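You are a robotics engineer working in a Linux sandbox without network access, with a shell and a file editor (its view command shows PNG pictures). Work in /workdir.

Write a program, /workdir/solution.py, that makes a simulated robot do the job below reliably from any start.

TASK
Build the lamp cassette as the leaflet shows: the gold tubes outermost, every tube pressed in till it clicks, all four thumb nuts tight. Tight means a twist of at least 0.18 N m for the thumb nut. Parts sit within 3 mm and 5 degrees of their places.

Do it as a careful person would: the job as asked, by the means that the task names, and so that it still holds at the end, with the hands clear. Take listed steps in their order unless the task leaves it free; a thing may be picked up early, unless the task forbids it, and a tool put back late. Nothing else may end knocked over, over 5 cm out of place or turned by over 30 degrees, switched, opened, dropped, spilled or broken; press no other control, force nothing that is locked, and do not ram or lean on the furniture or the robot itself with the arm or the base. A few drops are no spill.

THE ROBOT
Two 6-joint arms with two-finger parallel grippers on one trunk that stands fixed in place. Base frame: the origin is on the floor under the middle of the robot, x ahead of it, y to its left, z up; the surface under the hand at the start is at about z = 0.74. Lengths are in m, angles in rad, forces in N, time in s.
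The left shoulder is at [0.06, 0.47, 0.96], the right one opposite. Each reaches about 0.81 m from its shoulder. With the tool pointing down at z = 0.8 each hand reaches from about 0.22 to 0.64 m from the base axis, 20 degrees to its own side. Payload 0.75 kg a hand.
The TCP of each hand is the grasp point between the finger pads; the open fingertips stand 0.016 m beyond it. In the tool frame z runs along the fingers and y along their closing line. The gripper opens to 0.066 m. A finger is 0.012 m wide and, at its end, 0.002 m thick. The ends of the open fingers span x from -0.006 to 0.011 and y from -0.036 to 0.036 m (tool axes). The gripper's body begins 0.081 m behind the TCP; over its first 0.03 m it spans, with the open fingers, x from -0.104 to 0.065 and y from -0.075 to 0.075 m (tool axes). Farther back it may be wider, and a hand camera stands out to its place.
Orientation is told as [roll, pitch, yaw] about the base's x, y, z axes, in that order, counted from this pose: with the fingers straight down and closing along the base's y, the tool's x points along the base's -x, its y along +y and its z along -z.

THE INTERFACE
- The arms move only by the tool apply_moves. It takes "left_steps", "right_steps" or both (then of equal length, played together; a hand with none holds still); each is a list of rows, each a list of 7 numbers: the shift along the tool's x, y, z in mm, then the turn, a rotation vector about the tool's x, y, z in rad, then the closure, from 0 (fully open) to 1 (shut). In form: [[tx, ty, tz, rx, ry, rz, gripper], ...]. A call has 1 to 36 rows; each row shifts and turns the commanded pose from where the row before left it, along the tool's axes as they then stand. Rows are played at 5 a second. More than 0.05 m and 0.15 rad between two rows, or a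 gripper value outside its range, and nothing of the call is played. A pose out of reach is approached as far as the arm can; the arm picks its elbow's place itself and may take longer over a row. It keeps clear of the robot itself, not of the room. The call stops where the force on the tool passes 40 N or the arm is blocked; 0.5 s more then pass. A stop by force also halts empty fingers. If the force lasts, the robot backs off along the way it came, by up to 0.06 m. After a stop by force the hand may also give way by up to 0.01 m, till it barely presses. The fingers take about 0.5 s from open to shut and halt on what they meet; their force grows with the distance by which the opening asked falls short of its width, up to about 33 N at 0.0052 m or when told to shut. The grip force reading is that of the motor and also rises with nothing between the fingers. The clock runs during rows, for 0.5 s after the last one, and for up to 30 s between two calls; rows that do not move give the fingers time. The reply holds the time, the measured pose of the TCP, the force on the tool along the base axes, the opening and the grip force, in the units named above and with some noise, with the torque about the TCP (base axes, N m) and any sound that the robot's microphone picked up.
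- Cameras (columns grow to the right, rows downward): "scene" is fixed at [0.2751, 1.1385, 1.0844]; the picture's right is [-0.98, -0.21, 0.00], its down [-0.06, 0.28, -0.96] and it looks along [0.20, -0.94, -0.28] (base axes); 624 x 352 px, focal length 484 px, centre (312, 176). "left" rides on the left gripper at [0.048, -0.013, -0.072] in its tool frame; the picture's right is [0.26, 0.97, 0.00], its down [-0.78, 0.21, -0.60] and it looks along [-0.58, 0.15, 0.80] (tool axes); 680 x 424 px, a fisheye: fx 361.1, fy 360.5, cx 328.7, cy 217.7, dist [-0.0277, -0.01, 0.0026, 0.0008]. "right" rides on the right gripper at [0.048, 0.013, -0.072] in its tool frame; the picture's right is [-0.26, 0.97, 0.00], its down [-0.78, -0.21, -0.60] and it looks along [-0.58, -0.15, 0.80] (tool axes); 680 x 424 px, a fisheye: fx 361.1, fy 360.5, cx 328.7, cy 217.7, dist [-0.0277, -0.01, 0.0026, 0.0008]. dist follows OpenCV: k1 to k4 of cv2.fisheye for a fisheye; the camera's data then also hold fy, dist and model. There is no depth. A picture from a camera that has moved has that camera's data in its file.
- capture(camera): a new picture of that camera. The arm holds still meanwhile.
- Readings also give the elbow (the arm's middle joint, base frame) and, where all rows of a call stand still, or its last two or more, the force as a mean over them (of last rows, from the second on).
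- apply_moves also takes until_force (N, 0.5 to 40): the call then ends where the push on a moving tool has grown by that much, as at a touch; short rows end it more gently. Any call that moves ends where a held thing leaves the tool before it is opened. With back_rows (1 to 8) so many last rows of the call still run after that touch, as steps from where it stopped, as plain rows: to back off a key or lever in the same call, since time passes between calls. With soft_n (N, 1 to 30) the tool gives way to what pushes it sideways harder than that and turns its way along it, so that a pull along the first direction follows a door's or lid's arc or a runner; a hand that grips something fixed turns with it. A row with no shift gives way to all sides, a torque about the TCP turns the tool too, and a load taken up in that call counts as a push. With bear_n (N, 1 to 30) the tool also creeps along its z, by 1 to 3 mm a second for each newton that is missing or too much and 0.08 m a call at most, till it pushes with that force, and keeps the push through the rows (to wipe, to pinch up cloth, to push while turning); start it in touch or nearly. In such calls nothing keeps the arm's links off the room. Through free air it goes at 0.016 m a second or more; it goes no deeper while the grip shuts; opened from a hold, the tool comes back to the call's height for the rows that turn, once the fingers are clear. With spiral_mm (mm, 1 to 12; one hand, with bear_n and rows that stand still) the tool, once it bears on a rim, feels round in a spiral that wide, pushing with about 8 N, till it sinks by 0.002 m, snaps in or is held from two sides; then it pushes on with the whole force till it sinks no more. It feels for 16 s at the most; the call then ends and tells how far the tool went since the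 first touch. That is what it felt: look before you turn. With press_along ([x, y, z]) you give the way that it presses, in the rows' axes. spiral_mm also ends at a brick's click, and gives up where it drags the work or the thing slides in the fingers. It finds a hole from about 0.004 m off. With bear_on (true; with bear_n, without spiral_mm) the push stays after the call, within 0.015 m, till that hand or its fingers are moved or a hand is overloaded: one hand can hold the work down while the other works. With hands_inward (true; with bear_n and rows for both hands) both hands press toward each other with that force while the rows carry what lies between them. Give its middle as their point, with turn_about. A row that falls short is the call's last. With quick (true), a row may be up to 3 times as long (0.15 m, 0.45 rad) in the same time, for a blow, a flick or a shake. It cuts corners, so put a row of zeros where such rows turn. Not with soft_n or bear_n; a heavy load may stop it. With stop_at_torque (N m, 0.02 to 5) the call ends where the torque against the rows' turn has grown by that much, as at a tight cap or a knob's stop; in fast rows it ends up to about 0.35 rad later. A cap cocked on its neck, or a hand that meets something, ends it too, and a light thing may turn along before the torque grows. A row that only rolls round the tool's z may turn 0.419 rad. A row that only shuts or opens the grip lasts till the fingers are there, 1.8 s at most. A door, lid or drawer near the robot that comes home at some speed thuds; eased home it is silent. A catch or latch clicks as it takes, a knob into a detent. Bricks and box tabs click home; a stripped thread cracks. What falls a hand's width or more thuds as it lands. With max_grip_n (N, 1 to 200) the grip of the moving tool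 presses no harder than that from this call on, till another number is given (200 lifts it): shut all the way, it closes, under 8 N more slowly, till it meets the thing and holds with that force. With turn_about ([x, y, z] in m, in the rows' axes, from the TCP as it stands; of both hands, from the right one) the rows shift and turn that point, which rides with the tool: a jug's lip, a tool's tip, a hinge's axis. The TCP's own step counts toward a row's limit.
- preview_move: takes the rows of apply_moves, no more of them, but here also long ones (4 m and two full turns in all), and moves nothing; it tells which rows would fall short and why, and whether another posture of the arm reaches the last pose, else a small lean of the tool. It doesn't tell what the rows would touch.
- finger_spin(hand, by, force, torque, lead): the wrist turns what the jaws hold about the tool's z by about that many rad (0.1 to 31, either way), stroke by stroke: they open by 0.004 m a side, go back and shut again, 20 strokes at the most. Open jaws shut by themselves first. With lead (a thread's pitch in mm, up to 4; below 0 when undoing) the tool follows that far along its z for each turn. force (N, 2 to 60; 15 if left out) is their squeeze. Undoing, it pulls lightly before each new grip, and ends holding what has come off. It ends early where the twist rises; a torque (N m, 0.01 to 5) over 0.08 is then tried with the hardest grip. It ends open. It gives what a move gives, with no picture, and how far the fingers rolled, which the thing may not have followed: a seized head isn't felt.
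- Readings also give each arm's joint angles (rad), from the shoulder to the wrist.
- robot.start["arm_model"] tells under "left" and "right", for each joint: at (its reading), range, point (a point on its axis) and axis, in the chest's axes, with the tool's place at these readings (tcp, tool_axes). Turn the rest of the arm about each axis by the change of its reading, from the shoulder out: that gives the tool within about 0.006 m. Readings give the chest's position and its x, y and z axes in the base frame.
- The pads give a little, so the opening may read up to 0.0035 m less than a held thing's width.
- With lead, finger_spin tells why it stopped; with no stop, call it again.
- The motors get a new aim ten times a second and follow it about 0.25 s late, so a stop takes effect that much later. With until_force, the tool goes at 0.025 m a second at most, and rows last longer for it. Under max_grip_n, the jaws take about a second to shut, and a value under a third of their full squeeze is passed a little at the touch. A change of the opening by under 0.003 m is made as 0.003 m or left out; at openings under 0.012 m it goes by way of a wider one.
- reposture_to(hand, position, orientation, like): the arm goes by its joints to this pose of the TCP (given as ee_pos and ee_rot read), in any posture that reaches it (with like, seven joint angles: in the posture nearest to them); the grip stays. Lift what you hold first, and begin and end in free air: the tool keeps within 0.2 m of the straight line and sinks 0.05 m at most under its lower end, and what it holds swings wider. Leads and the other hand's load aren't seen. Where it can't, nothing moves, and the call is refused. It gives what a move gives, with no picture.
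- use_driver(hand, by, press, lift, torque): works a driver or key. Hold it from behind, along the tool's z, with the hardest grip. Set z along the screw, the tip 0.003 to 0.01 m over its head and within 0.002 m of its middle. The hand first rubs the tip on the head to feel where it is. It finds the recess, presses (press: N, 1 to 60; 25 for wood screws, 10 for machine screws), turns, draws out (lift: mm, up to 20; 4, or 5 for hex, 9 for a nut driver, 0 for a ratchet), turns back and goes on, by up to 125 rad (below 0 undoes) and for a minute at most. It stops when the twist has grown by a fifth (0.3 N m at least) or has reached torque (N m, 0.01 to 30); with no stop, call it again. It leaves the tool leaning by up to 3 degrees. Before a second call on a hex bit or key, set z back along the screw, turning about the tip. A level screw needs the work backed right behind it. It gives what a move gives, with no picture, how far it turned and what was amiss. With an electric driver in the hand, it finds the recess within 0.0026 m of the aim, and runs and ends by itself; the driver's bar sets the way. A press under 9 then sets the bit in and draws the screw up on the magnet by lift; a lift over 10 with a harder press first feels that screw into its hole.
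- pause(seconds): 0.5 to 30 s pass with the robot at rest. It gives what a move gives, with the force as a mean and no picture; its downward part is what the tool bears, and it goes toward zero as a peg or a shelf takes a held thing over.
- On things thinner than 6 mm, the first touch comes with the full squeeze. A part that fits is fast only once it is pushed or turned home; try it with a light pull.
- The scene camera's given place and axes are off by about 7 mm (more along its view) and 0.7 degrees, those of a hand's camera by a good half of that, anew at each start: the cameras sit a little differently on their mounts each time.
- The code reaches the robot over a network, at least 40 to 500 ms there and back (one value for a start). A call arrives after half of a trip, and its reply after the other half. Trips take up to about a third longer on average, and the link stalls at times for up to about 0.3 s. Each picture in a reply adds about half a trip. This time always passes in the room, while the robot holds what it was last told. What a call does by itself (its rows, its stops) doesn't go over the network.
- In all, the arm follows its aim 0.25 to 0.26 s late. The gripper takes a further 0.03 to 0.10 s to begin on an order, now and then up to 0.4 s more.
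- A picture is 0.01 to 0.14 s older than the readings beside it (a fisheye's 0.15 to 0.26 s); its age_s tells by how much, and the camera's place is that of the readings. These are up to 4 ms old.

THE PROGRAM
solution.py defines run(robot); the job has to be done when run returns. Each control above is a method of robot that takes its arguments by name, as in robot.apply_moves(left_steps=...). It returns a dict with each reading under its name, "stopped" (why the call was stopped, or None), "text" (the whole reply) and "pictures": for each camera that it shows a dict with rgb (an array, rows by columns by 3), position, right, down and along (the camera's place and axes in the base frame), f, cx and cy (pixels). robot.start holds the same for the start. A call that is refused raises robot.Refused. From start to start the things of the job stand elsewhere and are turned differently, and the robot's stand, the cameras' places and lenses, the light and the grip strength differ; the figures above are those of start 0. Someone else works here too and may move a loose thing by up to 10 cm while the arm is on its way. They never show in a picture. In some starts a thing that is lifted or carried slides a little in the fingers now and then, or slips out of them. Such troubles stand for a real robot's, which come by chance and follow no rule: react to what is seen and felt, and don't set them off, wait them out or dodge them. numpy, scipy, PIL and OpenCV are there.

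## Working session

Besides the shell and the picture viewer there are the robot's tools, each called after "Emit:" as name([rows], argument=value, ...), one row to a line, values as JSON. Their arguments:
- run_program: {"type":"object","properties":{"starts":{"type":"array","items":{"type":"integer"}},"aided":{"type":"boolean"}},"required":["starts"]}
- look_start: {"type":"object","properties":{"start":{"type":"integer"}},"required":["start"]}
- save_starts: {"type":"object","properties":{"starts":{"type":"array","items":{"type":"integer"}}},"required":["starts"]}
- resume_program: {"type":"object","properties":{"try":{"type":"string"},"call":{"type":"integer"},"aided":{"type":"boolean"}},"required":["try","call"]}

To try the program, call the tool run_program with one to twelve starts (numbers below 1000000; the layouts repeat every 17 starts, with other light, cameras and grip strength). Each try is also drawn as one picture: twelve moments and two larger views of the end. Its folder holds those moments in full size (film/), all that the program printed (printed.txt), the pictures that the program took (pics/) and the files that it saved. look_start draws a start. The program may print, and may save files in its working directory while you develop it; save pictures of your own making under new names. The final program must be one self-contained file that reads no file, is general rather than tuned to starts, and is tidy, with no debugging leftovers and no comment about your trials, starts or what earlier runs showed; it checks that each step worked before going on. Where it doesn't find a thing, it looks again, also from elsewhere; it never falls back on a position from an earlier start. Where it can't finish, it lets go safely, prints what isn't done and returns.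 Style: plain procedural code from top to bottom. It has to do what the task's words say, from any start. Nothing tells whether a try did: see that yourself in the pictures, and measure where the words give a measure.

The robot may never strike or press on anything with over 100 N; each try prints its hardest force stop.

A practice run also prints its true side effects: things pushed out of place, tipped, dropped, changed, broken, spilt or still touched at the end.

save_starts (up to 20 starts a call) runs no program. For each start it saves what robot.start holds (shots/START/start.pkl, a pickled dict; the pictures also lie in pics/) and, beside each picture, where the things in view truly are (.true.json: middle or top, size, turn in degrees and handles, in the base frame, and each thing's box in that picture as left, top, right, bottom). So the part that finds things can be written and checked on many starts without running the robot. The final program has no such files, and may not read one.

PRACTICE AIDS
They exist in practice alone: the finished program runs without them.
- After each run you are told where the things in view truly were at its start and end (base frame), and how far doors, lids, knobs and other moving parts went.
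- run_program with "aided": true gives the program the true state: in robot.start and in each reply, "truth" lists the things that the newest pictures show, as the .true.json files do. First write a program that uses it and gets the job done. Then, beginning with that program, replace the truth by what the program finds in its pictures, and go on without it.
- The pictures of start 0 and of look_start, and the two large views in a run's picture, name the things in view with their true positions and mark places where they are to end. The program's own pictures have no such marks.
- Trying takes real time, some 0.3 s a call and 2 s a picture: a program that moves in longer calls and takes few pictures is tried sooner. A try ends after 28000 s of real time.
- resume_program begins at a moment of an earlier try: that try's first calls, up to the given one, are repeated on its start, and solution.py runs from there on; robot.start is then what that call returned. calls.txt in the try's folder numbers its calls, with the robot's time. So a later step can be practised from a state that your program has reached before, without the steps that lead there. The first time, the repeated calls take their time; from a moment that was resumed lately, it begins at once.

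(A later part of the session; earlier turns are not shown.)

```bash
cd /workdir && cat src/a_base.py src/b_shapes.py src/c_state.py
```

```text
"""Builds the lamp cassette: six tubes, the wire guard, two end covers and four thumb nuts.

The parts are known as small solid models. Their edges are fitted to the hand cameras' pictures, and one
Kalman filter keeps the poses of the parts together with the errors of both arms and their cameras.
"""
import cv2
import numpy as np
from scipy.spatial.transform import Rotation

MM = 0.001
DEG = np.pi / 180
TABLE = 0.74
HANDS = ("left", "right")
DOWN = np.diag([-1.0, 1.0, -1.0])


# ---------------------------------------------------------------- geometry

def first(entry):
    return entry[0]


def turn(vector):
    return cv2.Rodrigues(np.asarray(vector, float))[0]


def turn_of(matrix):
    return Rotation.from_matrix(matrix[:3, :3]).as_rotvec()


def rot_y(angle):
    return turn([0, angle, 0])


def rot_z(angle):
    return turn([0, 0, angle])


def frame(place=(0, 0, 0), axes=None):
    pose = np.eye(4)
    pose[:3, 3] = place
    if axes is not None:
        pose[:3, :3] = axes
    return pose


def inverse(pose):
    return frame(-pose[:3, :3].T @ pose[:3, 3], pose[:3, :3].T)


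def carry(pose, points):
    return np.asarray(points, float) @ pose[:3, :3].T + pose[:3, 3]


def unit(vectors):
    return vectors / (np.linalg.norm(vectors, axis=-1, keepdims=True) + 1e-12)


def heading(pose):
    return np.arctan2(pose[1, 0], pose[0, 0])


def twists(pose):
    """World twists (velocity at the origin, spin) of small shifts and turns along a pose's own axes."""
    axes = pose[:3, :3]
    return np.block([[axes, np.cross(pose[:3, 3], axes.T).T], [np.zeros((3, 3)), axes]])


# ---------------------------------------------------------------- models of the parts (mm)

COLOURS = dict(table=(86, 108, 123), grey=(84, 85, 87), rail=(140, 134, 122), mirror=(175, 173, 170),
               brass=(122, 92, 40), steel=(186, 187, 189), stud=(135, 132, 130), wood=(110, 84, 54), white=(208, 202, 188),
               ruby=(138, 42, 37), gold=(130, 88, 16), tube=(135, 65, 27), yellow=(185, 140, 27), black=(48, 48, 48),
               hole=(68, 66, 60), bore=(50, 32, 12), finger=(28, 28, 28))
METALS = ("brass", "steel", "stud", "gold", "tube")
PITCH = 34.0
TUBE_IN_CRADLE = 20.7
TUBE_IN_CLIPS = 28.2
GUARD_SEAT = 38.9
COVER_SEAT = 46.1
PLATE = 1.5
STUD_X, STUD_Y, STUD_HEIGHT = 110.0, 80.0, 17.4
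HOLE_X = 12.1
FINGERTIP = 15.0


def solid(bottom, top, colour, smooth=False):
    """A convex body between two polygons; the edges along a smooth one show only as its outline."""
    bottom, top = np.array(bottom, float) * MM, np.array(top, float) * MM
    corners = np.vstack([bottom, top])
    centre = corners.mean(0)
    count = len(bottom)
    end = np.cross(bottom[1] - bottom[0], bottom[2] - bottom[1])
    normals = unit(np.vstack([np.cross(np.roll(bottom, -1, 0) - bottom, top - bottom), end, end]))
    anchors = np.vstack([bottom, bottom[0], top[0]])
    normals *= np.sign(((anchors - centre) * normals).sum(1))[:, None]
    edges = []
    for i in range(count):
        j = (i + 1) % count
        edges += [(bottom[i], bottom[j], normals[i], normals[count], False),
                  (top[i], top[j], normals[i], normals[count + 1], False),
                  (bottom[i], top[i], normals[i - 1], normals[i], smooth)]
    return dict(normals=normals, levels=(anchors * normals).sum(1), edges=edges, colour=colour, centre=centre,
                corners=corners, radius=np.linalg.norm(corners - centre, axis=1).max())


def rectangle(x0, x1, y0, y1, z):
    return [(x0, y0, z), (x1, y0, z), (x1, y1, z), (x0, y1, z)]


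def box(x0, x1, y0, y1, z0, z1, colour):
    return solid(rectangle(x0, x1, y0, y1, z0), rectangle(x0, x1, y0, y1, z1), colour)


def rod(start, end, radius, colour, sides=16):
    across = np.linalg.svd([np.subtract(end, start)])[2][1:]
    angles = np.arange(sides) * 2 * np.pi / sides
    ring = np.c_[np.cos(angles), np.sin(angles)] @ across * radius * (1 + 3.3 / sides ** 2)
    return solid(ring + start, ring + end, colour, smooth=True)


def shape(solids):
    """Solids with points along their edges: place, way, the two faces, smooth, solid's number, length."""
    rows = []
    for number, body in enumerate(solids):
        for start, end, face_a, face_b, smooth in body["edges"]:
            length = np.linalg.norm(end - start)
            count = int(np.ceil(length / (1.5 * MM)))
            rest = np.r_[(end - start) / length, face_a, face_b, smooth, number, length / count]
            rows.append(np.c_[start + np.outer((np.arange(count) + 0.5) / count, end - start), np.tile(rest, (count, 1))])
    rows = np.vstack(rows)
    return dict(solids=solids, point=rows[:, :3], way=rows[:, 3:6], faces=(rows[:, 6:9], rows[:, 9:12]),
                smooth=rows[:, 12] > 0, number=rows[:, 13].astype(int), length=rows[:, 14],
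                lot=np.arange(len(rows)) * 0.618034 % 1, centres=np.array([b["centre"] for b in solids]),
                radii=np.array([b["radius"] for b in solids]), low=rows[:, :3].min(0), high=rows[:, :3].max(0))


def housing_shape():
    solids = [box(-97, 97, -109, 109, 0, 7, "mirror")]
    for a in (-1, 1):
        solids += [box(a * 97, a * 125, -117.2, 117.2, 0, COVER_SEAT, "grey"),
                   box(-97, 97, a * 109, a * 117.2, 0, GUARD_SEAT, "grey"),
                   box(-68, 68, a * 114, a * 117.2, GUARD_SEAT, 47.2, "grey"),
                   box(a * 74, a * 97, -109, 109, 7, 19.8, "rail")]
        for b in (-1, 1):
            solids.append(box(a * 79.5, a * 97, b * 109, b * 117.2, GUARD_SEAT, 44.3, "grey"))
            for y in (np.arange(6) - 2.5) * PITCH:
                solids.append(box(a * 78.9, a * 91.4, y + b * 8.8, y + b * 11.4, 19.8, 31, "brass"))
    return shape(solids)


def studs_shape():
    """The two studs of one end, in the frame of the cover that goes onto them."""
    return shape([rod((HOLE_X, a * STUD_Y, 0), (HOLE_X, a * STUD_Y, STUD_HEIGHT), 2.4, "stud") for a in (-1, 1)])


def cradle_shape():
    solids = [box(-96.5, 96.5, -104, 104, 0, 8, "wood")]
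    for a in (-1, 1):
        for y in (np.arange(7) - 3) * PITCH:
            solids.append(box(a * 75, a * 92.2, max(y - 8.9, -104), min(y + 8.9, 104), 8, 19.2, "wood"))
    return shape(solids)


def tube_shape(colour):
    caps = [rod((a * 73, 0, 0), (a * 95, 0, 0), 7.9, "white") for a in (-1, 1)]
    return shape([rod((-73, 0, 0), (73, 0, 0), 5.7, colour)] + caps)


def guard_shape():
    solids = [box(-68.4, 68.4, -5.7, 5.7, 2.5, 3, "steel"), box(-19.3, 19.3, -5.5, 5.5, 3, 25, "black")]
    for a in (-1, 1):
        solids += [box(a * 68.4, a * 78.1, -112, 112, 2.5, 3, "steel"),
                   box(-68.4, 68.4, a * 104.3, a * 112, 2.5, 3, "steel")]
    for x in (np.arange(7) - 3) * 17.0:
        solids.append(rod((x, -104.3, 2), (x, 104.3, 2), 1.0, "steel", 8))
    return shape(solids)


def cover_shape():
    holes = [rod((HOLE_X, a * STUD_Y, PLATE - 0.1), (HOLE_X, a * STUD_Y, PLATE + 0.05), 2.9, "hole") for a in (-1, 1)]
    return shape([box(-27.1, 27.1, -111.7, 111.7, 0, PLATE, "yellow"), box(0, 16, -26, 26, PLATE, 20, "yellow")] + holes)


def nut_shape():
    return shape([rod((0, 0, 7.5), (0, 0, 18), 12.6, "black", 24), rod((0, 0, 0), (0, 0, 7.5), 7, "brass"),
                  rod((0, 0, 17.9), (0, 0, 18.05), 4.5, "brass"), rod((0, 0, 17.9), (0, 0, 18.1), 3.1, "bore")])


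def finger_shape(side):
    """A finger with its pad at y = 0: the tapering end, and a hull round the rest."""
    sections = [(-4.4, 5.6, 0, 1.1, FINGERTIP), (-14.1, 12.3, 2.8, 13.9, -15), (-23, 18.5, 5.3, 25.5, -42),
                (-30, 27, 6.2, 34, -52), (-30, 27, 8.8, 36, -80)]
    rings = [rectangle(x0, x1, side * y0, side * y1, z) for x0, x1, y0, y1, z in sections]
    return shape([solid(lower, upper, "finger") for lower, upper in zip(rings, rings[1:])])


# ---------------------------------------------------------------- the arms and the filter

ARMS = {}
THINGS = []
FILTER = {}
JOINTS = [0, 1, 3, 4, 5, 6]


def new_states(sigmas):
    """Adds unknowns to the filter and returns their indices."""
    count = len(FILTER["x"])
    FILTER["x"] = np.r_[FILTER["x"], np.zeros(len(sigmas))]
    FILTER["P"] = np.pad(FILTER["P"], (0, len(sigmas)))
    slot = np.arange(count, count + len(sigmas))
    FILTER["P"][slot, slot] = np.square(sigmas)
    return slot


def set_up_arm(start, hand):
    model, picture = start["arm_model"][hand], start["pictures"][hand]
    points, axes = np.array(model["point"]), np.array(model["axis"])
    mirror = np.sign(axes[0][2])
    signs = np.array([mirror, 1, 1, mirror, 1, mirror])
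    upper = points[3] - points[1]
    tool = read_pose(start, hand)
    arm = dict(name=hand, signs=signs, limits=np.sort(np.array(model["range"])[JOINTS] * signs[:, None], axis=1),
               shoulder=points[1] + start["chest position"], upper=np.linalg.norm(upper),
               fore=np.linalg.norm(points[5] - points[3]), hand=np.linalg.norm(model["tcp"] - points[5]),
               kink=np.arctan2(upper @ np.cross(axes[1], [0, 0, 1]), upper[2]) - model["at"][1],
               mount=inverse(tool) @ camera_frame(picture), width=start[hand + "_grip_width"], grip=0.0, load=None,
               offset=new_states(np.array([2.5, 2, 2, 3.5, 3.5, 3.5]) * DEG), drift=new_states(DRIFT),
               sag=new_states([0.02] * 3), stand=new_states([3 * MM, 3 * MM, 2 * MM]),
               seat=new_states([2.5 * MM, 2.5 * MM, 3.5 * MM] + [0.4 * DEG] * 3), lens=new_states([5, 0.5, 4, 4, 0.008]))
    arm["q"] = arm["seen from"] = joints_for(arm, tool)
    arm.update(lags=np.zeros((2, 6)), arrival=np.zeros(6))
    arm["aim"] = arm["q"]
    arm["fingers"] = [dict(name="finger", shape=finger_shape(side), side=side, parent=arm) for side in (-1, 1)]
    ARMS[hand] = arm


DRIFT = np.array([0.1, 0.1, 0.15, 0.25, 0.25, 0.25]) * DEG


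def read_pose(reply, hand):
    return frame(reply[hand + "_ee_pos"], Rotation.from_euler("xyz", reply[hand + "_ee_rot"]).as_matrix() @ DOWN)


def camera_frame(picture):
    axes = np.array([picture["right"], picture["down"], picture["along"]]).T
    return frame(picture["position"], Rotation.from_matrix(axes).as_matrix())


def linkage(arm, q):
    """The tool's pose for these joint angles, with a point on each joint's axis and that axis."""
    waist = rot_z(q[0])
    fore = waist @ rot_y(q[1] + q[2])
    rolled = fore @ rot_z(q[3])
    axes = rolled @ rot_y(q[4]) @ rot_z(q[5])
    elbow = arm["shoulder"] + arm["upper"] * (waist @ rot_y(q[1] + arm["kink"]))[:, 2]
    wrist = elbow + arm["fore"] * fore[:, 2]
    return (frame(wrist + arm["hand"] * axes[:, 2], axes),
            np.array([arm["shoulder"], arm["shoulder"], elbow, wrist, wrist, wrist]),
            np.array([waist[:, 2], waist[:, 1], waist[:, 1], fore[:, 2], rolled[:, 1], axes[:, 2]]))


def wrist_of(arm, tool):
    return tool[:3, 3] - arm["hand"] * tool[:3, 2] - arm["shoulder"]


def joints_for(arm, tool):
    wrist, a, b = wrist_of(arm, tool), arm["upper"], arm["fore"]
    span = min(np.linalg.norm(wrist), a + b - 1e-9)
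    waist, slope = np.arctan2(wrist[1], wrist[0]), np.arctan2(np.hypot(*wrist[:2]), wrist[2])
    above = np.arccos((a * a + span * span - b * b) / (2 * a * span))
    below = np.arccos((b * b + span * span - a * a) / (2 * b * span))
    rest = (rot_z(waist) @ rot_y(slope + below)).T @ tool[:3, :3]
    return np.array([waist, slope - above - arm["kink"], above + below + arm["kink"], np.arctan2(rest[1, 2], rest[0, 2]),
                     np.arccos(np.clip(rest[2, 2], -1, 1)), np.arctan2(rest[2, 1], -rest[2, 0])])


def joint_errors(arm, q):
    """How the true joint angles differ from their readings: a matrix over the filter's state."""
    tool, points, axes = linkage(arm, q)
    errors = np.zeros((6, len(FILTER["x"])))
    errors[range(6), arm["offset"]] = errors[range(6), arm["drift"]] = 1
    errors[[1, 2, 4], arm["sag"]] = np.cross(axes, tool[:3, 3] - points)[[1, 2, 4], 2]
    return errors


def fade_drift(arm):
    """The passing part of the arm's error is forgotten as the joints leave the posture of the last picture."""
    travel = np.abs(arm["q"] - arm["seen from"])
    keep = np.exp(-(travel + 0.3 * travel.max()) / 0.5)
    slot, P = arm["drift"], FILTER["P"]
    FILTER["x"][slot] *= keep
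    P[slot] *= keep[:, None]
    P[:, slot] *= keep
    P[slot, slot] += DRIFT ** 2 * (1 - keep ** 2) + np.minimum(travel, 0.0006) ** 2
    arm["seen from"] = arm["q"]
    doubt(arm, 0.2 * min(travel.max(), 1))


def doubt(arm, degrees):
    FILTER["P"][arm["offset"], arm["offset"]] += (degrees * DEG) ** 2


def nudged(pose, slopes, slot):
    change = FILTER["x"][slot]
    pose = pose @ frame(change[:3], turn(change[3:]))
    slopes[:, slot] += twists(pose)
    return pose, slopes


def pose_and_slopes(thing):
    """The true pose of a thing or of an arm's tool, and its twist for each unknown of the filter."""
    x = FILTER["x"]
    if thing is None:
        return np.eye(4), np.zeros((6, len(x)))
    if "shoulder" in thing:
        errors = joint_errors(thing, thing["q"])
        tool, points, axes = linkage(thing, thing["q"] + errors @ x)
        slopes = np.vstack([np.cross(points, axes).T, axes.T]) @ errors
        slopes[range(3), thing["stand"]] = 1
        return frame(x[thing["stand"]]) @ tool, slopes
    pose, slopes = pose_and_slopes(thing["parent"])
    if "side" in thing:
        return pose @ frame([0, thing["side"] * thing["parent"]["width"] / 2, 0]), slopes
    return nudged(pose @ thing["base"], slopes, thing["slot"])


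def pose_of(thing):
    return pose_and_slopes(thing)[0]


def camera_and_slopes(arm):
    pose, slopes = pose_and_slopes(arm)
    return nudged(pose @ arm["mount"], slopes, arm["seat"])


def new_thing(name, model, level=0.0, period=np.pi):
    """A part; level is the height in mm of what shows of it from above, period the turn after which it looks the same."""
    thing = dict(name=name, shape=model, level=level * MM, period=period, parent=None, base=None, home=False,
                 slot=new_states([0.0] * 6))
    THINGS.append(thing)
    return thing


def named(*names):
    return [thing for thing in THINGS if thing["name"] in names]


def family(thing):
    return [thing] + [part for child in THINGS if child["parent"] is thing for part in family(child)]


def root_of(thing):
    return thing if thing["parent"] is None else root_of(thing["parent"])


def the(name):
    return named(name)[0]


def seen_from(holder, thing):
    return inverse(pose_of(holder)) @ pose_of(thing)


def put(thing, parent, base, shift=(0, 0, 0), tilt=(0, 0, 0)):
    """Tells the filter anew where a thing is on its parent, and by how many mm and degrees that may be off."""
    slot = thing["slot"]
    thing.update(parent=parent, base=base)
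    FILTER["x"][slot] = FILTER["P"][slot] = FILTER["P"][:, slot] = 0
    loosen(thing, shift, tilt)


def loosen(thing, shift, tilt, about=None):
    """A thing may have moved by so many mm and degrees, along its own axes or those of a given pose."""
    effect = np.diag(np.r_[np.multiply(shift, MM), np.multiply(tilt, DEG)])
    if about is not None:
        effect = np.linalg.solve(twists(pose_of(thing)), twists(about) @ effect)
    FILTER["P"][np.ix_(thing["slot"], thing["slot"])] += effect @ effect.T


def constrain(slopes, gaps, sigmas):
    """A Kalman update: quantities with these slopes are larger by the gaps than the filter has them."""
    P = FILTER["P"]
    gain = np.linalg.solve(slopes @ P @ slopes.T + np.diag(np.square(sigmas)), slopes @ P).T
    FILTER["x"] = FILTER["x"] + gain @ gaps
    P = P - gain @ slopes @ P
    FILTER["P"] = (P + P.T) / 2


def point_slopes(slopes, point):
    return slopes[:3] + np.cross(slopes[3:].T, point).T


def forget(thing):
    thing["last seen"] = pose_of(thing)[:3, 3]
    put(thing, None, None)


def remember():
    return FILTER["x"].copy(), FILTER["P"].copy(), [(thing["parent"], thing["base"]) for thing in THINGS]


def recall(memory):
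    FILTER.update(x=memory[0].copy(), P=memory[1].copy())
    for thing, (parent, base) in zip(THINGS, memory[2]):
        thing.update(parent=parent, base=base)


def is_known(thing):
    return thing is None or "slot" not in thing or (thing["base"] is not None and is_known(thing["parent"]))
```

```bash
cd /workdir && cat src/f_motion.py src/g_survey.py
```

```text
# ---------------------------------------------------------------- moving the arms

SESSION = {}
OPENING = 0.066
STIFFNESS = np.array([250.0, 240.0, 260.0, 80.0, 80.0, 80.0])
CRUISE = TABLE + 0.125


def reach_of(arm, q):
    return np.hypot(*wrist_of(arm, linkage(arm, q)[0])[:2])


def lags(arm, q):
    """By how much each joint's reading exceeds its aim while it is falling, and while it is rising."""
    return arm["lags"] + np.array([[2.8, 6 + 75 * reach_of(arm, q), 9, 3, 2.5, 2], [-2, 2, -7, -2, -4, -2]]) * 1e-3


def note(reply):
    SESSION["reply"] = reply
    SESSION["heard"] += reply["text"]
    for hand, arm in ARMS.items():
        arm.update(width=reply[hand + "_grip_width"], q=joints_for(arm, read_pose(reply, hand)))
    return reply


def rows_between(arm, start, end, pace):
    """Rows that take the commanded pose straight through joint space, at a share of the greatest speed."""
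    count = max(1, int(np.abs(end - start).max() / 0.3))
    while True:
        poses = [linkage(arm, q)[0] for q in np.linspace(start, end, count + 1)]
        steps = [inverse(a) @ b for a, b in zip(poses, poses[1:])]
        rows = np.array([np.r_[step[:3, 3] / MM, turn_of(step), arm["grip"]] for step in steps])
        excess = max(np.linalg.norm(rows[:, :3], axis=1).max() / 48 / pace, np.linalg.norm(rows[:, 3:6], axis=1).max() / 0.145)
        if excess <= 1:
            return rows.tolist()
        count = max(count + 1, int(count * excess))


def play(arm, aims, rest=0, pace=1.0, **options):
    """Commands the joint aims one after the other, then some rows that stand still. False if it was cut short."""
    rows = []
    for aim in aims:
        rows += rows_between(arm, arm["aim"], aim, pace)
        arm["aim"] = np.array(aim)
    rows += [[0.0] * 6 + [arm["grip"]]] * rest
    for start in range(0, len(rows), 36):
        reply = note(SESSION["robot"].apply_moves(**{arm["name"] + "_steps": rows[start:start + 36]}, **options))
        if reply["stopped"] or "out of reach" in reply["text"]:
            arm["aim"] = arm["q"]
            return False
    return True


def aims_along(arm, goals):
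    """Aims that lead the joints through the goals: each stretch first takes up the play that friction leaves."""
    aims, start, lag = [], arm["q"], arm["q"] - arm["aim"]
    for goal in goals:
        falling, rising = lags(arm, goal)
        way = np.sign(goal - start) * (np.abs(goal - start) > 0.0012)
        wanted = np.where(way > 0, rising, np.where(way < 0, falling, np.clip(lag, rising + 0.001, falling - 0.001)))
        if np.abs(wanted - lag).max() > 0.012 and np.abs(goal - start).max() > 0.008:
            aims.append(start - (0.8 * wanted + 0.2 * lag))
        start, lag = goal, wanted
        aims.append(goal - lag)
    return aims


def follow(arm, goals, pace=1.0, **options):
    """Takes the joints to these readings in turn."""
    return play(arm, aims_along(arm, goals), 1, pace, **options)


def readings_for(arm, tool):
    """The joint readings at which the tool truly stands in this pose, or as near as a slightly bent arm gets."""
    q = joints_for(arm, frame(-FILTER["x"][arm["stand"]]) @ tool)
    q -= joint_errors(arm, q) @ FILTER["x"]
    return q + max(arm["kink"] + 0.3 - q[2], 0) * np.array([0, -0.5, 1, 0, -0.5, 0])


def tool_at(place, yaw=0.0, lean=0.0):
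    """The tool pointing down, turned by yaw, its fingers leaning away from its camera by lean."""
    return frame(place, rot_z(yaw) @ rot_y(-lean) @ DOWN)


def raised(pose, height):
    return frame([0, 0, height]) @ pose


def line_to(arm, tool):
    """Joint readings along the straight way to a pose, in stretches that shorten towards the end."""
    start = pose_of(arm)
    shift, spin = tool[:3, 3] - start[:3, 3], turn_of(inverse(start) @ tool)
    length = np.linalg.norm(shift) + 0.1 * np.linalg.norm(spin)
    rests = np.r_[np.arange(12 * MM, length - 8 * MM, 25 * MM)[::-1], 0] / max(length, MM)
    return [readings_for(arm, frame(tool[:3, 3] - rest * shift, tool[:3, :3] @ turn(-rest * spin))) for rest in rests]


def glide(arm, tool, pace=0.4, **options):
    return follow(arm, line_to(arm, tool), pace, **options)


def run_up(arm, goal, height):
    """The joints' way down to the goal from straight above it. Each joint turns, and always the same way round."""
    tool, points, axes = linkage(arm, goal)
    speeds = np.cross(axes, tool[:3, 3] - points).T
    way = np.array([5, 0, 18, 0, 0, 10]) * 1e-3
    way[[1, 3, 4]] = np.linalg.solve(speeds[:, [1, 3, 4]], [0, 0, -height] - speeds @ way)
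    return way


def swing(arm, aim):
    """Takes the joints' aims to these angles, more finely than rows can."""
    pose, like = linkage(arm, aim)[0], np.zeros(7)
    like[JOINTS] = aim * arm["signs"]
    angles = Rotation.from_matrix(pose[:3, :3] @ DOWN).as_euler("xyz")
    try:
        reply = note(SESSION["robot"].reposture_to(hand=arm["name"], position=pose[:3, 3].tolist(),
                                                   orientation=angles.tolist(), like=like.tolist()))
    except SESSION["robot"].Refused:
        return play(arm, [aim], 1, 0.3)
    arm["aim"] = arm["q"] if reply["stopped"] else aim
    return not reply["stopped"]


def arrive(arm, tool, before=(), height=0.02):
    """Comes down to a pose by the joints, always with the same run-up, so that friction leaves each the same lag."""
    goal = readings_for(arm, tool)
    lag = arm["arrival"] + np.array([-2.6, 22 * reach_of(arm, goal) - 7, -5, 3, 6, -2.5]) * 1e-3
    if not (follow(arm, list(before) + [goal - run_up(arm, goal, height)]) and swing(arm, goal - lag)):
        return False
    if np.abs(arm["q"] - goal).max() < 0.012:
        arm["arrival"] = np.clip(arm["arrival"] + 0.6 * (arm["q"] - goal), -0.015, 0.015)
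    return True


def miss(arm, tool):
    """How far the tool is from a pose: sideways, with some weight for height and turn."""
    here = pose_of(arm)
    return np.linalg.norm(np.r_[(here - tool)[:3, 3] * [1, 1, 0.4], 0.04 * turn_of(inverse(tool) @ here)])


def settle(arm, tool, within=0.7 * MM):
    for _ in range(4):
        if miss(arm, tool) < within:
            break
        if not arrive(arm, tool):
            return False
    return miss(arm, tool) < within + 1.5 * MM


def way_across(arm, start, end):
    """Joint readings between two postures: the hand turns about the vertical, and draws in towards the robot for it."""
    (origin, near, _), (goal, far, _) = linkage(arm, start), linkage(arm, end)
    spin = (end - start) @ [1, 0, 0, 0, 0, -1]
    rest = turn_of((rot_z(spin) @ origin[:3, :3]).T @ goal[:3, :3])
    length = np.linalg.norm(far[3] - near[3]) + 0.2 * abs(spin)
    bow = np.clip(min(near[3, 0], far[3, 0]) - 0.32, 0, 0.2 * length)
    goals = []
    for share in np.linspace(0, 1, 2 + int(length / 0.08))[1:-1]:
        axes = rot_z(share * spin) @ origin[:3, :3] @ turn(share * rest)
        wrist = near[3] + share * (far[3] - near[3]) - [bow * np.sin(np.pi * share), 0, 0]
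        goals.append(joints_for(arm, frame(wrist + arm["hand"] * axes[:, 2], axes)))
    return goals + [end]


def way_to(arm, tool):
    """Joint readings that lead up to a safe height and across to above a pose."""
    here = pose_of(arm)
    goals = line_to(arm, raised(here, CRUISE - here[2, 3]))[1:] if here[2, 3] < CRUISE - 0.02 else []
    return goals + way_across(arm, ([arm["q"]] + goals)[-1], readings_for(arm, raised(tool, max(CRUISE - tool[2, 3], 0))))


def travel(arm, tool):
    return arrive(arm, tool, way_to(arm, raised(tool, 0.02)))


def sink(arm, depth, give=2.5 * MM):
    """Goes on straight down from an arrival in small steps, till the tool stays behind by as much as give."""
    command, top, done = linkage(arm, arm["aim"])[0], pose_of(arm)[2, 3], 0
    while done < depth + give:
        done += 1.5 * MM if done < 4 * MM else 2.5 * MM
        if not swing(arm, joints_for(arm, raised(command, -done))) or pose_of(arm)[2, 3] - (top - done) > give:
            break


def bearing_aim(arm, force):
    """The change of the aims that makes the tool push with this force."""
    tool, points, axes = linkage(arm, arm["q"])
    return np.cross(axes, tool[:3, 3] - points) @ force / STIFFNESS


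def closure(width):
    return float(np.clip(1 - width / OPENING, 0, 1))


def set_opening(arm, width, **options):
    arm["grip"] = closure(width)
    return play(arm, [], 1, **options)


def roll(arm, angle, **options):
    """Turns the last joint alone. False if it was cut short."""
    count = int(abs(angle) / 0.41) + 1
    rows = [[0, 0, 0, 0, 0, angle / count, arm["grip"]]] * count
    reply = note(SESSION["robot"].apply_moves(**{arm["name"] + "_steps": rows}, **options))
    arm["aim"] = arm["q"] if reply["stopped"] else arm["aim"] + [0, 0, 0, 0, 0, angle]
    return not reply["stopped"]


def look(arm):
    note(SESSION["robot"].pause(seconds=0.5))
    return make_view(arm, SESSION["robot"].capture(camera=arm["name"])["pictures"][arm["name"]])


# ---------------------------------------------------------------- looking round

BEARINGS = np.array([25, 5, -15, -33, -50, -66]) * DEG
ROUNDS = ((0.24, 0.34), (0.36, 0.30), (0.45, 0.2), (0.2, 0.24))


def side_of(arm):
    return np.sign(arm["shoulder"][1])


def other_arm(arm):
    return ARMS[HANDS[arm["name"] == "left"]]


def outlook(arm, bearing, radius, height):
    """A pose for looking at the bench; the bearing from the shoulder counts outwards."""
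    yaw = bearing * side_of(arm)
    place = arm["shoulder"][:2] + radius * np.array([np.cos(yaw), np.sin(yaw)])
    return tool_at([*place, TABLE + height], yaw, -10 * DEG)


def park(arm):
    tool = outlook(arm, 0, 0.24, 0.28)
    for _ in range(3):
        if np.linalg.norm((pose_of(arm) - tool)[:3, 3]) > 0.05:
            follow(arm, way_to(arm, tool))


def look_out(arm, tool):
    """Takes a picture from this pose and finds in it whatever lies on the table."""
    park(other_arm(arm))
    arm["grip"] = 0.0
    follow(arm, way_to(arm, tool))
    view = look(arm)
    for thing in named("housing", "cradle", "guard", "cover", "nut", "ruby", "gold"):
        if thing["parent"] is None and is_known(thing) and share_shown(view, thing, pose_of(thing)) > 0.5:
            locate(view, thing)
    absent = set()
    for thing in named("housing", "cradle", "guard", "cover", "nut", "ruby", "gold"):
        if thing["base"] is None and thing["name"] not in absent and not locate(view, thing):
            absent.add(thing["name"])
    return view


def survey():
    """Finds the parts, and maps where the table is bare."""
    views = []
    for radius, height in ROUNDS:
        views += [look_out(ARMS[hand], outlook(ARMS[hand], bearing, radius, height)) for hand in HANDS for bearing in BEARINGS]
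        if all(is_known(thing) for thing in THINGS):
            break
    SESSION["bare"] = False
    for view in views:
        view["arm"]["q"] = view["q"]
        SESSION["bare"] |= bare_table(view)
    note(SESSION["reply"])


def look_towards(place):
    """Looks at a place on the bench with the free hand that is nearer to it."""
    arm = min(ARMS.values(), key=lambda arm: np.linalg.norm(place - arm["shoulder"]) + (arm["load"] is not None))
    way = (place - arm["shoulder"])[:2]
    radius = np.clip(np.linalg.norm(way) - 0.15, 0.22, 0.45)
    return look_out(arm, outlook(arm, np.arctan2(way[1], way[0]) * side_of(arm), radius, 0.28))


def search(thing):
    """Looks for a lost thing, first where it was last seen and then all over the bench."""
    if not is_known(thing) and "last seen" in thing:
        look_towards(thing["last seen"])
    for radius, height in ROUNDS:
        for arm in ARMS.values():
            for bearing in BEARINGS:
                if not is_known(thing) and arm["load"] is None:
                    look_out(arm, outlook(arm, bearing, radius, height))
    if not is_known(thing):
        raise RuntimeError("the %s is nowhere to be seen" % thing["name"])


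def spot(view, thing):
    """Fits a thing, and first what it lies on, to a picture; what isn't there is forgotten."""
    root = root_of(thing)
    loosen(root, (1, 1, 0), (0, 0, 0.3 if root["period"] else 0))
    if not locate(view, root):
        forget(root)
    elif root is not thing and not refit(view, [thing]):
        forget(thing)
    return is_known(thing)
```

```bash
cd /workdir && cat src/h_plan.py src/i_handle.py
```

```text
# ---------------------------------------------------------------- choosing grips and where the housing should stand

# For each part: the middle of its grip (mm), and for each way to take it the hand's yaw, the width (mm) and a penalty.
GRIPS = dict(ruby=((0, 0, 0), [(0, 11.4, 0)]), gold=((0, 0, 0), [(0, 11.4, 0)]), nut=((0, 0, 12.5), [(0, 25, 0)]),
             guard=((0, 0, 14), [(0, 11, 0), (90, 38.6, 0.5)]),
             cover=((8, 0, 12.5), [(180, 52, 0), (0, 52, 1.5), (90, 16, 10), (-90, 16, 10)]))
TUBES = ("ruby", "gold")
HOPELESS = 60
HAND_BODY = np.array([(x, y, -73) for x in np.linspace(-110, 70, 13) for y in np.linspace(-80, 80, 11)]) * MM
CAMERA_BODY = np.array([(x, y, z) for x in np.linspace(-26, 26, 5) for y in np.linspace(-26, 26, 5) for z in (-25, 4)]) * MM


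def opening_for(thing, width):
    return width + (9.5 if thing["name"] in TUBES else 14) * MM


def grip_at(middle, yaw, lean=0.0):
    """The tool's pose with the middle of the pads' ends on this point."""
    return tool_at(middle, yaw, lean) @ frame([0, 0, -FINGERTIP / 2 * MM])


def strain(arm, tool):
    """How awkward a pose is: near full stretch, the robot's trunk, the end of a joint's range or a straight wrist."""
    q = readings_for(arm, tool)
    span = max(np.linalg.norm(wrist_of(arm, pose)) for pose in (tool, linkage(arm, q)[0]))
    to_trunk = tool[0, 3] - 0.1 * tool[0, 2] - 0.03 * abs(tool[0, 1]) - 0.185
    to_stop = np.minimum(q - arm["limits"][:, 0], arm["limits"][:, 1] - q).min()
    excess = [(span - 0.55) / 0.0175, (span - 0.585) / 0.002, (0.025 - to_trunk) / 0.005, (0.35 - to_stop) / 0.04,
              (0.7 - q[4]) / 0.12]
    return (np.maximum(excess, 0) ** 2).sum() + (q[5] / 2.6) ** 4


def crowding(arm, tool, opening, spared):
    """A penalty for how near the hand comes to the table and to other things than the one it is after."""
    fingers = [finger["shape"]["point"][::3] + [0, finger["side"] * opening / 2, 0] for finger in arm["fingers"]]
    points = carry(tool, np.vstack(fingers + [HAND_BODY, carry(arm["mount"], CAMERA_BODY)]))
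    gap = points[:, 2].min() - TABLE
    for thing in THINGS:
        if thing is not spared and is_known(thing):
            local, model = carry(inverse(pose_of(thing)), points), thing["shape"]
            local = local[((local > model["low"] - 4 * MM) & (local < model["high"] + 4 * MM)).all(1)]
            if len(local):
                gap = min(gap, *[(local @ body["normals"].T - body["levels"]).max(1).min() for body in model["solids"]])
    return (max(3 * MM - gap, 0) / (0.6 * MM)) ** 2


def best_turn(arm, thing, pose, grip, width):
    """Of the turns that leave a thing the same, the one that suits this grip best: cost and turn."""
    rolls = np.arange(-30, 31, 10) * DEG if thing["name"] in TUBES else [0]
    turns = [frame(axes=rot_z(yaw) @ turn([angle, 0, 0])) for yaw in np.arange(0, 6.28, thing["period"] or 15 * DEG) for angle in rolls]
    tools = [pose @ turned @ grip for turned in turns]
    costs = np.array([strain(arm, tool) + (tool[2, 1] / 0.12) ** 2 for tool in tools])
    best = (np.inf, turns[costs.argmin()])
    for k in np.argsort(costs):
        if costs[k] < min(best[0], HOPELESS):
            cost = costs[k] + crowding(arm, tools[k], opening_for(thing, width), thing)
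            best = min(best, (cost, turns[k]), key=first)
    return best


def grips_on(arm, thing):
    """The ways in which an arm can pick a thing up: cost, the tool's pose in the thing's frame, and width."""
    middle, ways = GRIPS[thing["name"]]
    grips = []
    for yaw, width, penalty in ways:
        for lean in range(-20, 41, 5):
            grip = grip_at(np.multiply(middle, MM), yaw * DEG, lean * DEG)
            cost, turned = best_turn(arm, thing, pose_of(thing), grip, width * MM)
            grips.append((cost + penalty + (lean / 15) ** 2, turned @ grip, width * MM))
    return sorted([grip for grip in grips if grip[0] < HOPELESS], key=first)


def best_grip(arm, thing, grips, goal):
    """The grip that is best both for picking a thing up and for putting it into the goal's pose."""
    best = (np.inf, None, None)
    for cost, grip, width in grips:
        if cost < best[0]:
            best = min(best, (cost + best_turn(arm, thing, goal, grip, width)[0], grip, width), key=first)
    return best


def housing_axis(towards):
    """That way along the housing's own axes which is nearest to a direction of the base."""
    axes = np.vstack([np.eye(3)[:2], -np.eye(3)[:2]])
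    return axes[(axes @ pose_of(the("housing"))[:3, :3].T @ towards).argmax()]


def in_the_way(shift):
    """The things on the table that the housing would meet on a shift along one of its axes."""
    housing = the("housing")
    way, size = unit(shift), housing["shape"]["high"]
    across = np.cross(way, [0, 0, 1])
    found = []
    for thing in THINGS:
        if thing is not housing and thing["parent"] is None and is_known(thing):
            points = carry(seen_from(housing, thing), thing["shape"]["point"])
            ahead = points @ way - np.abs(way) @ size
            beside = np.abs(points @ across) - np.abs(across) @ size
            if ((ahead > 0) & (ahead < np.linalg.norm(shift) + 10 * MM) & (beside < (12 if thing["name"] == "nut" else 4) * MM)).any():
                found.append(thing)
    return found


def near_edge():
    """The x of the table's edge in front of the robot."""
    bare = SESSION["bare"][:, np.abs(bench_grid(MAP_CELL)[0, :, 1]) < 0.5]
    return BENCH[0, 0] + MAP_CELL * np.argmax(bare.mean(1) > 0.3)


def with_best_shift(arm, plan_for, spared=None):
    """The best plan for an arm, if need be with the housing pushed towards its side: that plan and the shift."""
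    housing, way = the("housing"), housing_axis([0, side_of(arm), 0])
    best, base = plan_for() + (None,), housing["base"]
    for distance in np.arange(0.03, 0.3, 0.015):
        penalty = 8 + distance / 0.03
        if penalty > best[0] or any(thing is not spared for thing in in_the_way(distance * way)):
            break
        housing["base"] = base @ frame(distance * way)
        if pose_of(housing)[0, 3] > near_edge() + 0.07:
            cost, *plan = plan_for()
            best = min(best, (cost + penalty, *plan, distance * way), key=first)
        housing["base"] = base
    return best


def free_place(arm, thing):
    """A pose for a thing on the bare table within easy reach, clear of other things and of the housing's ways."""
    grid, free = bench_grid(MAP_CELL)[..., :2], SESSION["bare"].astype(np.uint8)
    for other in THINGS:
        if other is not thing and other["parent"] is None and is_known(other):
            points = carry(pose_of(other), other["shape"]["point"])[:, :2]
            if other["name"] == "housing":
                points = np.vstack([points, points - [0.3, 0]])
            cv2.fillConvexPoly(free, cv2.convexHull(np.int32((points - BENCH[0]) / MAP_CELL)[:, ::-1]), 0)
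    room = cv2.distanceTransform(free, cv2.DIST_L2, 3) * MAP_CELL - np.linalg.norm(thing["shape"]["high"][:2])
    reach = np.linalg.norm(grid - arm["shoulder"][:2], axis=2)
    awkward = np.maximum(reach - 0.5, 0) + np.maximum(0.25 - grid[..., 0], 0)
    merit = np.minimum(room, 0.035) - awkward - 0.02 * np.linalg.norm(grid - pose_of(thing)[:2, 3], axis=2)
    return lying(thing, grid.reshape(-1, 2)[merit.argmax()], heading(pose_of(thing)))


# ---------------------------------------------------------------- taking and placing

# For each part: how far above its seat it can first catch on something, and how far above it comes to rest (mm).
CATCH = dict(ruby=(5, 0), gold=(5, 0), guard=(8.3, 0), cover=(STUD_HEIGHT, 0), nut=(STUD_HEIGHT - PLATE, 6.2))


def still_holds(arm):
    """Whether the fingers are still apart by the load's width; a load that is gone is forgotten."""
    if arm["load"] is not None and abs(arm["width"] - arm["held width"]) > 4 * MM:
        forget(arm["load"])
        arm["load"] = None
    return arm["load"] is not None


def check_hold(view):
    """Fits the held thing to a picture: where it was in the fingers, or slid if that fits clearly better."""
    arm = view["arm"]
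    if not still_holds(arm):
        return False
    thing, memory = arm["load"], remember()
    loosen(thing, (0.15, 0.05, 0.15), (0.1, 0.3, 0.1), pose_of(arm))
    firm, kept = fit(view, [thing]) or 0, remember()
    recall(memory)
    loosen(thing, (3, 0.2, 3), (1, 6, 1), pose_of(arm))
    if (fit(view, [thing]) or 0) < max(firm + 0.04, 0.5):
        recall(kept)
    return True


def take(arm, thing, grip, width):
    """Picks a thing up. False if it wasn't where it was expected, or isn't in the hand afterwards."""
    park(other_arm(arm))
    arm["grip"], planned = closure(opening_for(thing, width)), pose_of(thing) @ grip
    travel(arm, raised(planned, 0.07))
    for height in (0.028, 0):
        view = look(arm)
        refit(view, arm["fingers"])
        if not spot(view, thing):
            return False
        tool = pose_of(thing) @ grip
        if np.linalg.norm((tool - planned)[:3, 3]) > 0.02 or np.linalg.norm(turn_of(inverse(tool) @ planned)) > 8 * DEG:
            return False
        if not settle(arm, raised(tool, height), 1.5 * MM if height else 0.8 * MM):
            return False
    off = seen_from(arm, thing) @ grip
    set_opening(arm, 0)
    if abs(arm["width"] - width) > 4 * MM:
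        set_opening(arm, opening_for(thing, width))
        loosen(thing, (5, 5, 0), (0, 0, 3 if thing["period"] else 0))
        return False
    put(thing, arm, frame(off[:3, 3] * [1, 0, 1], rot_y(turn_of(off)[1])) @ inverse(grip))
    loosen(thing, (0.8, 0.3, 0.8), (0.7, 1, 0.7), pose_of(arm))
    arm.update({"load": thing, "held width": arm["width"]})
    glide(arm, raised(pose_of(arm), 0.05))
    return check_hold(look(arm))


def tool_for(arm, pose):
    """The tool's pose that gives the held thing this pose."""
    return pose @ inverse(seen_from(arm, arm["load"]))


def let_go(arm, holder, base):
    """Opens the fingers round a thing that rests, and lifts the hand off it."""
    thing = arm["load"]
    set_opening(arm, opening_for(thing, arm["held width"]))
    arm["load"] = None
    put(thing, holder, base, (1, 1, 1.5), (0.5, 0.5, 0.5 if thing["period"] else 0))
    glide(arm, raised(pose_of(arm), 0.045))


def set_down(arm):
    """Puts what the hand holds onto a free place on the table."""
    thing = arm["load"]
    goal = free_place(arm, thing)
    goal = goal @ best_turn(arm, thing, goal, seen_from(thing, arm), arm["held width"])[1]
    tool = tool_for(arm, goal)
    travel(arm, raised(tool, 5 * MM))
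    sink(arm, 12 * MM)
    if still_holds(arm):
        let_go(arm, None, goal)
        put(thing, None, goal, (4, 4, 0.2), (0.05, 0.05, 3 if thing["period"] else 0))
        spot(look(arm), thing)


def inspect_seat(arm, holder):
    """Fits the held thing and the place where it is to go to a new picture."""
    view = look(arm)
    if not (check_hold(view) and spot(view, root_of(holder))):
        return False
    if holder["parent"] is not None:
        refit(view, [holder], 0.35)
    return True


def clicked():
    return "snap" in SESSION["heard"] or "click" in SESSION["heard"]


def press_home(arm):
    """Pushes the held tube down ever harder, till it has clicked."""
    aim = arm["aim"]
    for force in (8, 12, 16, 20, 24, 28):
        if clicked() or not play(arm, [aim + bearing_aim(arm, [0, 0, -force])], 2, 0.3):
            break
    play(arm, [aim], 1, 0.3)


def height_over(holder, seat, thing):
    return (seen_from(holder, thing) - seat)[2, 3]


def insert(arm, holder, seat):
    """Brings the held thing down onto its seat; where it catches, it tries again a little to the side."""
    thing = arm["load"]
    catch, rest = np.array(CATCH[thing["name"]]) * MM
    for attempt in range(30):
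        if attempt % 6 == 0:
            for _ in range(2):
                arrive(arm, tool_for(arm, raised(pose_of(holder) @ seat, catch + 7 * MM)))
                if not inspect_seat(arm, holder):
                    return False
        radius, angle = 0.55 * MM * np.sqrt(attempt % 15), 2.4 * attempt
        aside = frame([radius * np.cos(angle), radius * np.sin(angle), 0])
        arrive(arm, tool_for(arm, raised(pose_of(holder) @ seat @ aside, catch + 0.7 * MM)))
        sink(arm, catch - rest + 3 * MM)
        if not still_holds(arm):
            return False
        if height_over(holder, seat, thing) < rest + 3 * MM:
            if not inspect_seat(arm, holder):
                return False
            if height_over(holder, seat, thing) < rest + 3 * MM:
                return True
            glide(arm, tool_for(arm, raised(pose_of(holder) @ seat, catch + 20 * MM)))
    return False


def place(arm, holder, seat):
    """Puts the held thing into its seat, lets go and checks that it sits there."""
    thing = arm["load"]
    catch, rest = np.array(CATCH[thing["name"]]) * MM
    seat = seat @ best_turn(arm, thing, pose_of(holder) @ seat, seen_from(thing, arm), arm["held width"])[1]
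    park(other_arm(arm))
    loosen(the("housing"), (2, 2, 0.1), (0.02, 0.02, 0.5))
    if holder["parent"] is not None:
        put(holder, holder["parent"], holder["base"], (0.6, 0.6, 0.3), (0, 0, 0.3))
    aside = np.eye(4)
    if thing["name"] == "cover":
        aside[0, 3] = -12 * MM if seen_from(thing, arm)[0, 0] > 0 else 36 * MM
    for height in (45 * MM, 28 * MM):
        tool = tool_for(arm, raised(pose_of(holder) @ seat @ aside, catch + height))
        (travel if miss(arm, tool) > 0.02 else arrive)(arm, tool)
        if not inspect_seat(arm, holder):
            return False
    SESSION["heard"] = ""
    if not insert(arm, holder, seat):
        return False
    if thing["name"] in TUBES:
        press_home(arm)
    let_go(arm, holder, raised(seat, rest))
    loosen(the("housing"), (1, 1, 0), (0, 0, 0.3))
    if not spot(look(arm), thing):
        return False
    off = inverse(raised(seat, rest)) @ seen_from(holder, thing)
    sits = np.linalg.norm(off[:3, 3]) < 3 * MM and np.linalg.norm(turn_of(off)) < 4 * DEG
    thing["home"] = sits and (clicked() or thing["name"] not in TUBES)
    return thing["home"]


# ---------------------------------------------------------------- moving the housing

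def shove(arm, shift, from_inside=False):
    """Slides the housing along one of its axes with the open fingers: behind it, or inside its leading wall."""
    housing, way = the("housing"), unit(shift)
    park(other_arm(arm))
    goal = carry(pose_of(housing), shift)
    for _ in range(3):
        if from_inside:
            wall, top = (97, COVER_SEAT) if way[0] else (109, GUARD_SEAT)
            start = (way * (wall - 19) + [0, 0, top - 13 + FINGERTIP]) * MM
        else:
            start = -way * (np.abs(way) @ housing["shape"]["high"] + 19 * MM) + [0, 0, (30 + FINGERTIP) * MM]
        yaw = np.arctan2(way[1], way[0])
        hand = min((tool_at(start, yaw + flip) for flip in (0, np.pi)), key=lambda hand: strain(arm, pose_of(housing) @ hand))
        arm["grip"] = closure(0.063)
        travel(arm, raised(pose_of(housing) @ hand, 0.05))
        if not spot(look(arm), housing):
            search(housing)
            continue
        distance = carry(inverse(pose_of(housing)), goal) @ way
        if distance < 12 * MM:
            break
        if arrive(arm, pose_of(housing) @ hand):
            glide(arm, pose_of(housing) @ frame(way * (distance + 17 * MM)) @ hand, 0.15)
            moved = max((seen_from(housing, arm)[:3, 3] - start) @ way - 10 * MM, 0)
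            put(housing, None, pose_of(housing) @ frame(way * moved), (5, 5, 0.2), (0.05, 0.05, 2))
            glide(arm, frame(pose_of(housing)[:3, :3] @ way * -8 * MM) @ pose_of(arm))
    look_towards(pose_of(housing)[:3, 3])


# ---------------------------------------------------------------- tightening

STROKE = 2.7
TIGHT = 0.18


def stance(arm, nut):
    """The tool upright round a nut, with its last joint at the start of a stroke."""
    middle = carry(pose_of(nut), [0, 0, 14.5 * MM])
    return grip_at(middle, readings_for(arm, grip_at(middle, 0))[5] + STROKE)


def twist_reading(arm):
    return -np.dot(SESSION["reply"][arm["name"] + "_torque"], pose_of(arm)[:3, 2])


def twists_on(arm, count):
    """Turns on in small steps, and gives the mean reading of the twist."""
    readings = []
    for _ in range(count):
        roll(arm, 0.05)
        readings.append(twist_reading(arm))
    return np.mean(readings)


def tighten(arm, nut):
    """Screws a nut down stroke by stroke, then twists it slowly till the measured twist is well over the mark."""
    park(other_arm(arm))
    arm["grip"], snug, best = closure(0.038), False, 0
    travel(arm, raised(stance(arm, nut), 0.03))
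    loosen(the("housing"), (2, 2, 0.1), (0.02, 0.02, 0.5))
    if not spot(look(arm), nut):
        return False
    for _ in range(20):
        arrive(arm, stance(arm, nut))
        loosen(nut, (0.2, 0.2, 1), (0, 0, 0))
        if not spot(look(arm), nut):
            return False
        settle(arm, stance(arm, nut), 1.5 * MM)
        friction = twists_on(arm, 5) if snug else 0
        set_opening(arm, 0)
        if snug:
            for _ in range(6):
                best = max(best, twists_on(arm, 3) - friction)
                if best > TIGHT + 0.1:
                    break
        if best < TIGHT + 0.04:
            snug = not roll(arm, STROKE - arm["aim"][5], stop_at_torque=0.12)
        set_opening(arm, 0.038)
        if best > TIGHT + 0.04:
            break
        roll(arm, -STROKE - arm["aim"][5])
    glide(arm, raised(pose_of(arm), 0.03))
    loosen(nut, (0.2, 0.2, 1), (0, 0, 0))
    return spot(look(arm), nut) and best > TIGHT + 0.04 and seen_from(nut["parent"], nut)[2, 3] < (PLATE + 2.5) * MM
```

```bash
cd /workdir && cat src/y_parts.py src/z_job.py
```

```text
# ---------------------------------------------------------------- the job

def slot(number, height):
    return frame(np.array([0, (number - 2.5) * PITCH, height]) * MM)


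def set_up(robot):
    SESSION.update(robot=robot, reply=robot.start, heard="")
    FILTER.update(x=np.zeros(0), P=np.zeros((0, 0)))
    THINGS.clear()
    for hand in HANDS:
        set_up_arm(robot.start, hand)
        refit(make_view(ARMS[hand], robot.start["pictures"][hand]), ARMS[hand]["fingers"])
    housing, cradle = new_thing("housing", housing_shape(), 24), new_thing("cradle", cradle_shape(), 16)
    new_thing("guard", guard_shape(), 4)
    for yaw in (0, np.pi):
        new_thing("cover", cover_shape(), 3, 2 * np.pi)
        seat = frame(axes=rot_z(yaw)) @ frame(np.array([STUD_X - HOLE_X, 0, COVER_SEAT]) * MM)
        put(new_thing("studs", studs_shape()), housing, seat)
    for _ in range(4):
        new_thing("nut", nut_shape(), 13, 0)
    for number in range(6):
        put(new_thing("tube", tube_shape("tube"), 8), cradle, slot(number, TUBE_IN_CRADLE), (1, 0.3, 0.2), (0, 0.1, 0.2))


def bring_housing_near():
    """Draws the housing to where the hands reach all of it; nuts that lie in its way are put aside first."""
    housing, arm = the("housing"), ARMS["left"]
    for _ in range(10):
        search(housing)
        surplus = pose_of(housing)[0, 3] - max(near_edge() + 0.105, 0.36)
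        if -0.02 < surplus < 0.015:
            return
        shift = housing_axis([-surplus, 0, 0]) * abs(surplus)
        nuts = [thing for thing in in_the_way(shift) if thing["name"] == "nut"]
        if nuts:
            grips = grips_on(arm, nuts[0])
            if grips and take(arm, nuts[0], *grips[0][1:]):
                set_down(arm)
            search(nuts[0])
            continue
        while in_the_way(shift) and np.linalg.norm(shift) > 0.015:
            shift *= 0.9
        if in_the_way(shift):
            return
        shove(arm, shift, from_inside=True)


def sort_tubes():
    """Tells the ruby tubes from the gold ones."""
    cradle, tubes = the("cradle"), named("tube")
    for attempt in range(4):
        search(cradle)
        view = look_towards(pose_of(cradle)[:3, 3] + RANDOM.normal(0, 0.03 * attempt, 3))
        colours = [colour_of(view, tube) for tube in tubes]
        if colours.count("ruby") == 4 and colours.count("gold") == 2:
            break
    missing = ["ruby"] * (4 - colours.count("ruby")) + ["gold"] * (2 - colours.count("gold"))
    if len(missing) != sum(colour not in TUBES for colour in colours):
        raise RuntimeError("the tubes' colours can't be told apart")
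    for tube, colour in zip(tubes, colours):
        if colour not in TUBES:
            colour = missing.pop()
            forget(tube)
        tube.update(name=colour, shape=tube_shape(colour))


def plan_part(name, holder, seat):
    """The best choice of a part of this kind and of an arm: cost, grip, width, shift of the housing, arm and part."""
    plans = []
    for thing in named(name):
        for arm in ARMS.values():
            grips = [] if thing["home"] else grips_on(arm, thing)
            if grips:
                plan = with_best_shift(arm, lambda: best_grip(arm, thing, grips, pose_of(holder) @ seat), thing)
                plans.append(plan + (arm, thing))
    return min(plans, key=first, default=(np.inf,))


def install(name, holder, seat):
    """Fits one part of this kind into a seat."""
    for _ in range(8):
        for thing in [the("housing")] + named(name):
            search(root_of(thing))
        cost, *plan = plan_part(name, holder, seat)
        if cost > HOPELESS:
            raise RuntimeError("a %s part or its seat is out of reach" % name)
        grip, width, shift, arm, thing = plan
        if not take(arm, thing, grip, width):
            continue
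        if shift is not None:
            shove(other_arm(arm), shift)
        for _ in range(3):
            if still_holds(arm):
                search(the("housing"))
                if place(arm, holder, seat):
                    return
        if still_holds(arm):
            set_down(arm)
    raise RuntimeError("a %s part won't go into its seat" % name)


def plan_twist(nut):
    """The arm that is best placed to tighten a nut: cost, shift of the housing and arm."""
    def cost(arm):
        return min(strain(arm, grip_at(pose_of(nut)[:3, 3], yaw)) for yaw in (-np.pi / 2, np.pi / 2)),
    return min((with_best_shift(arm, lambda: cost(arm)) + (arm,) for arm in ARMS.values()), key=first)


def tighten_nut(nut):
    for _ in range(3):
        search(the("housing"))
        cost, shift, arm = plan_twist(nut)
        if shift is not None:
            shove(other_arm(arm), shift)
        if tighten(arm, nut):
            return
    raise RuntimeError("a thumb nut isn't tight")


def build():
    housing = the("housing")
    survey()
    bring_housing_near()
    sort_tubes()
    for number in (1, 2, 3, 4):
        install("ruby", housing, slot(number, TUBE_IN_CLIPS))
    for number in (0, 5):
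        install("gold", housing, slot(number, TUBE_IN_CLIPS))
    install("guard", housing, frame([0, 0, GUARD_SEAT * MM]))
    ends = sorted(named("studs"), key=lambda studs: -pose_of(studs)[:2, 3].sum())
    for studs in ends:
        install("cover", studs, np.eye(4))
    for studs in ends:
        for y in (-STUD_Y, STUD_Y):
            install("nut", studs, frame(np.array([HOLE_X, y, PLATE]) * MM))
    for nut in sorted(named("nut"), key=lambda nut: np.linalg.norm(pose_of(nut)[:3, 3] - ARMS["left"]["shoulder"])):
        tighten_nut(nut)


def run(robot):
    set_up(robot)
    try:
        build()
        print("The lamp cassette is built.")
    except RuntimeError as trouble:
        print("The lamp cassette isn't finished:", trouble)
    for arm in ARMS.values():
        if still_holds(arm):
            set_down(arm)
        park(arm)
```

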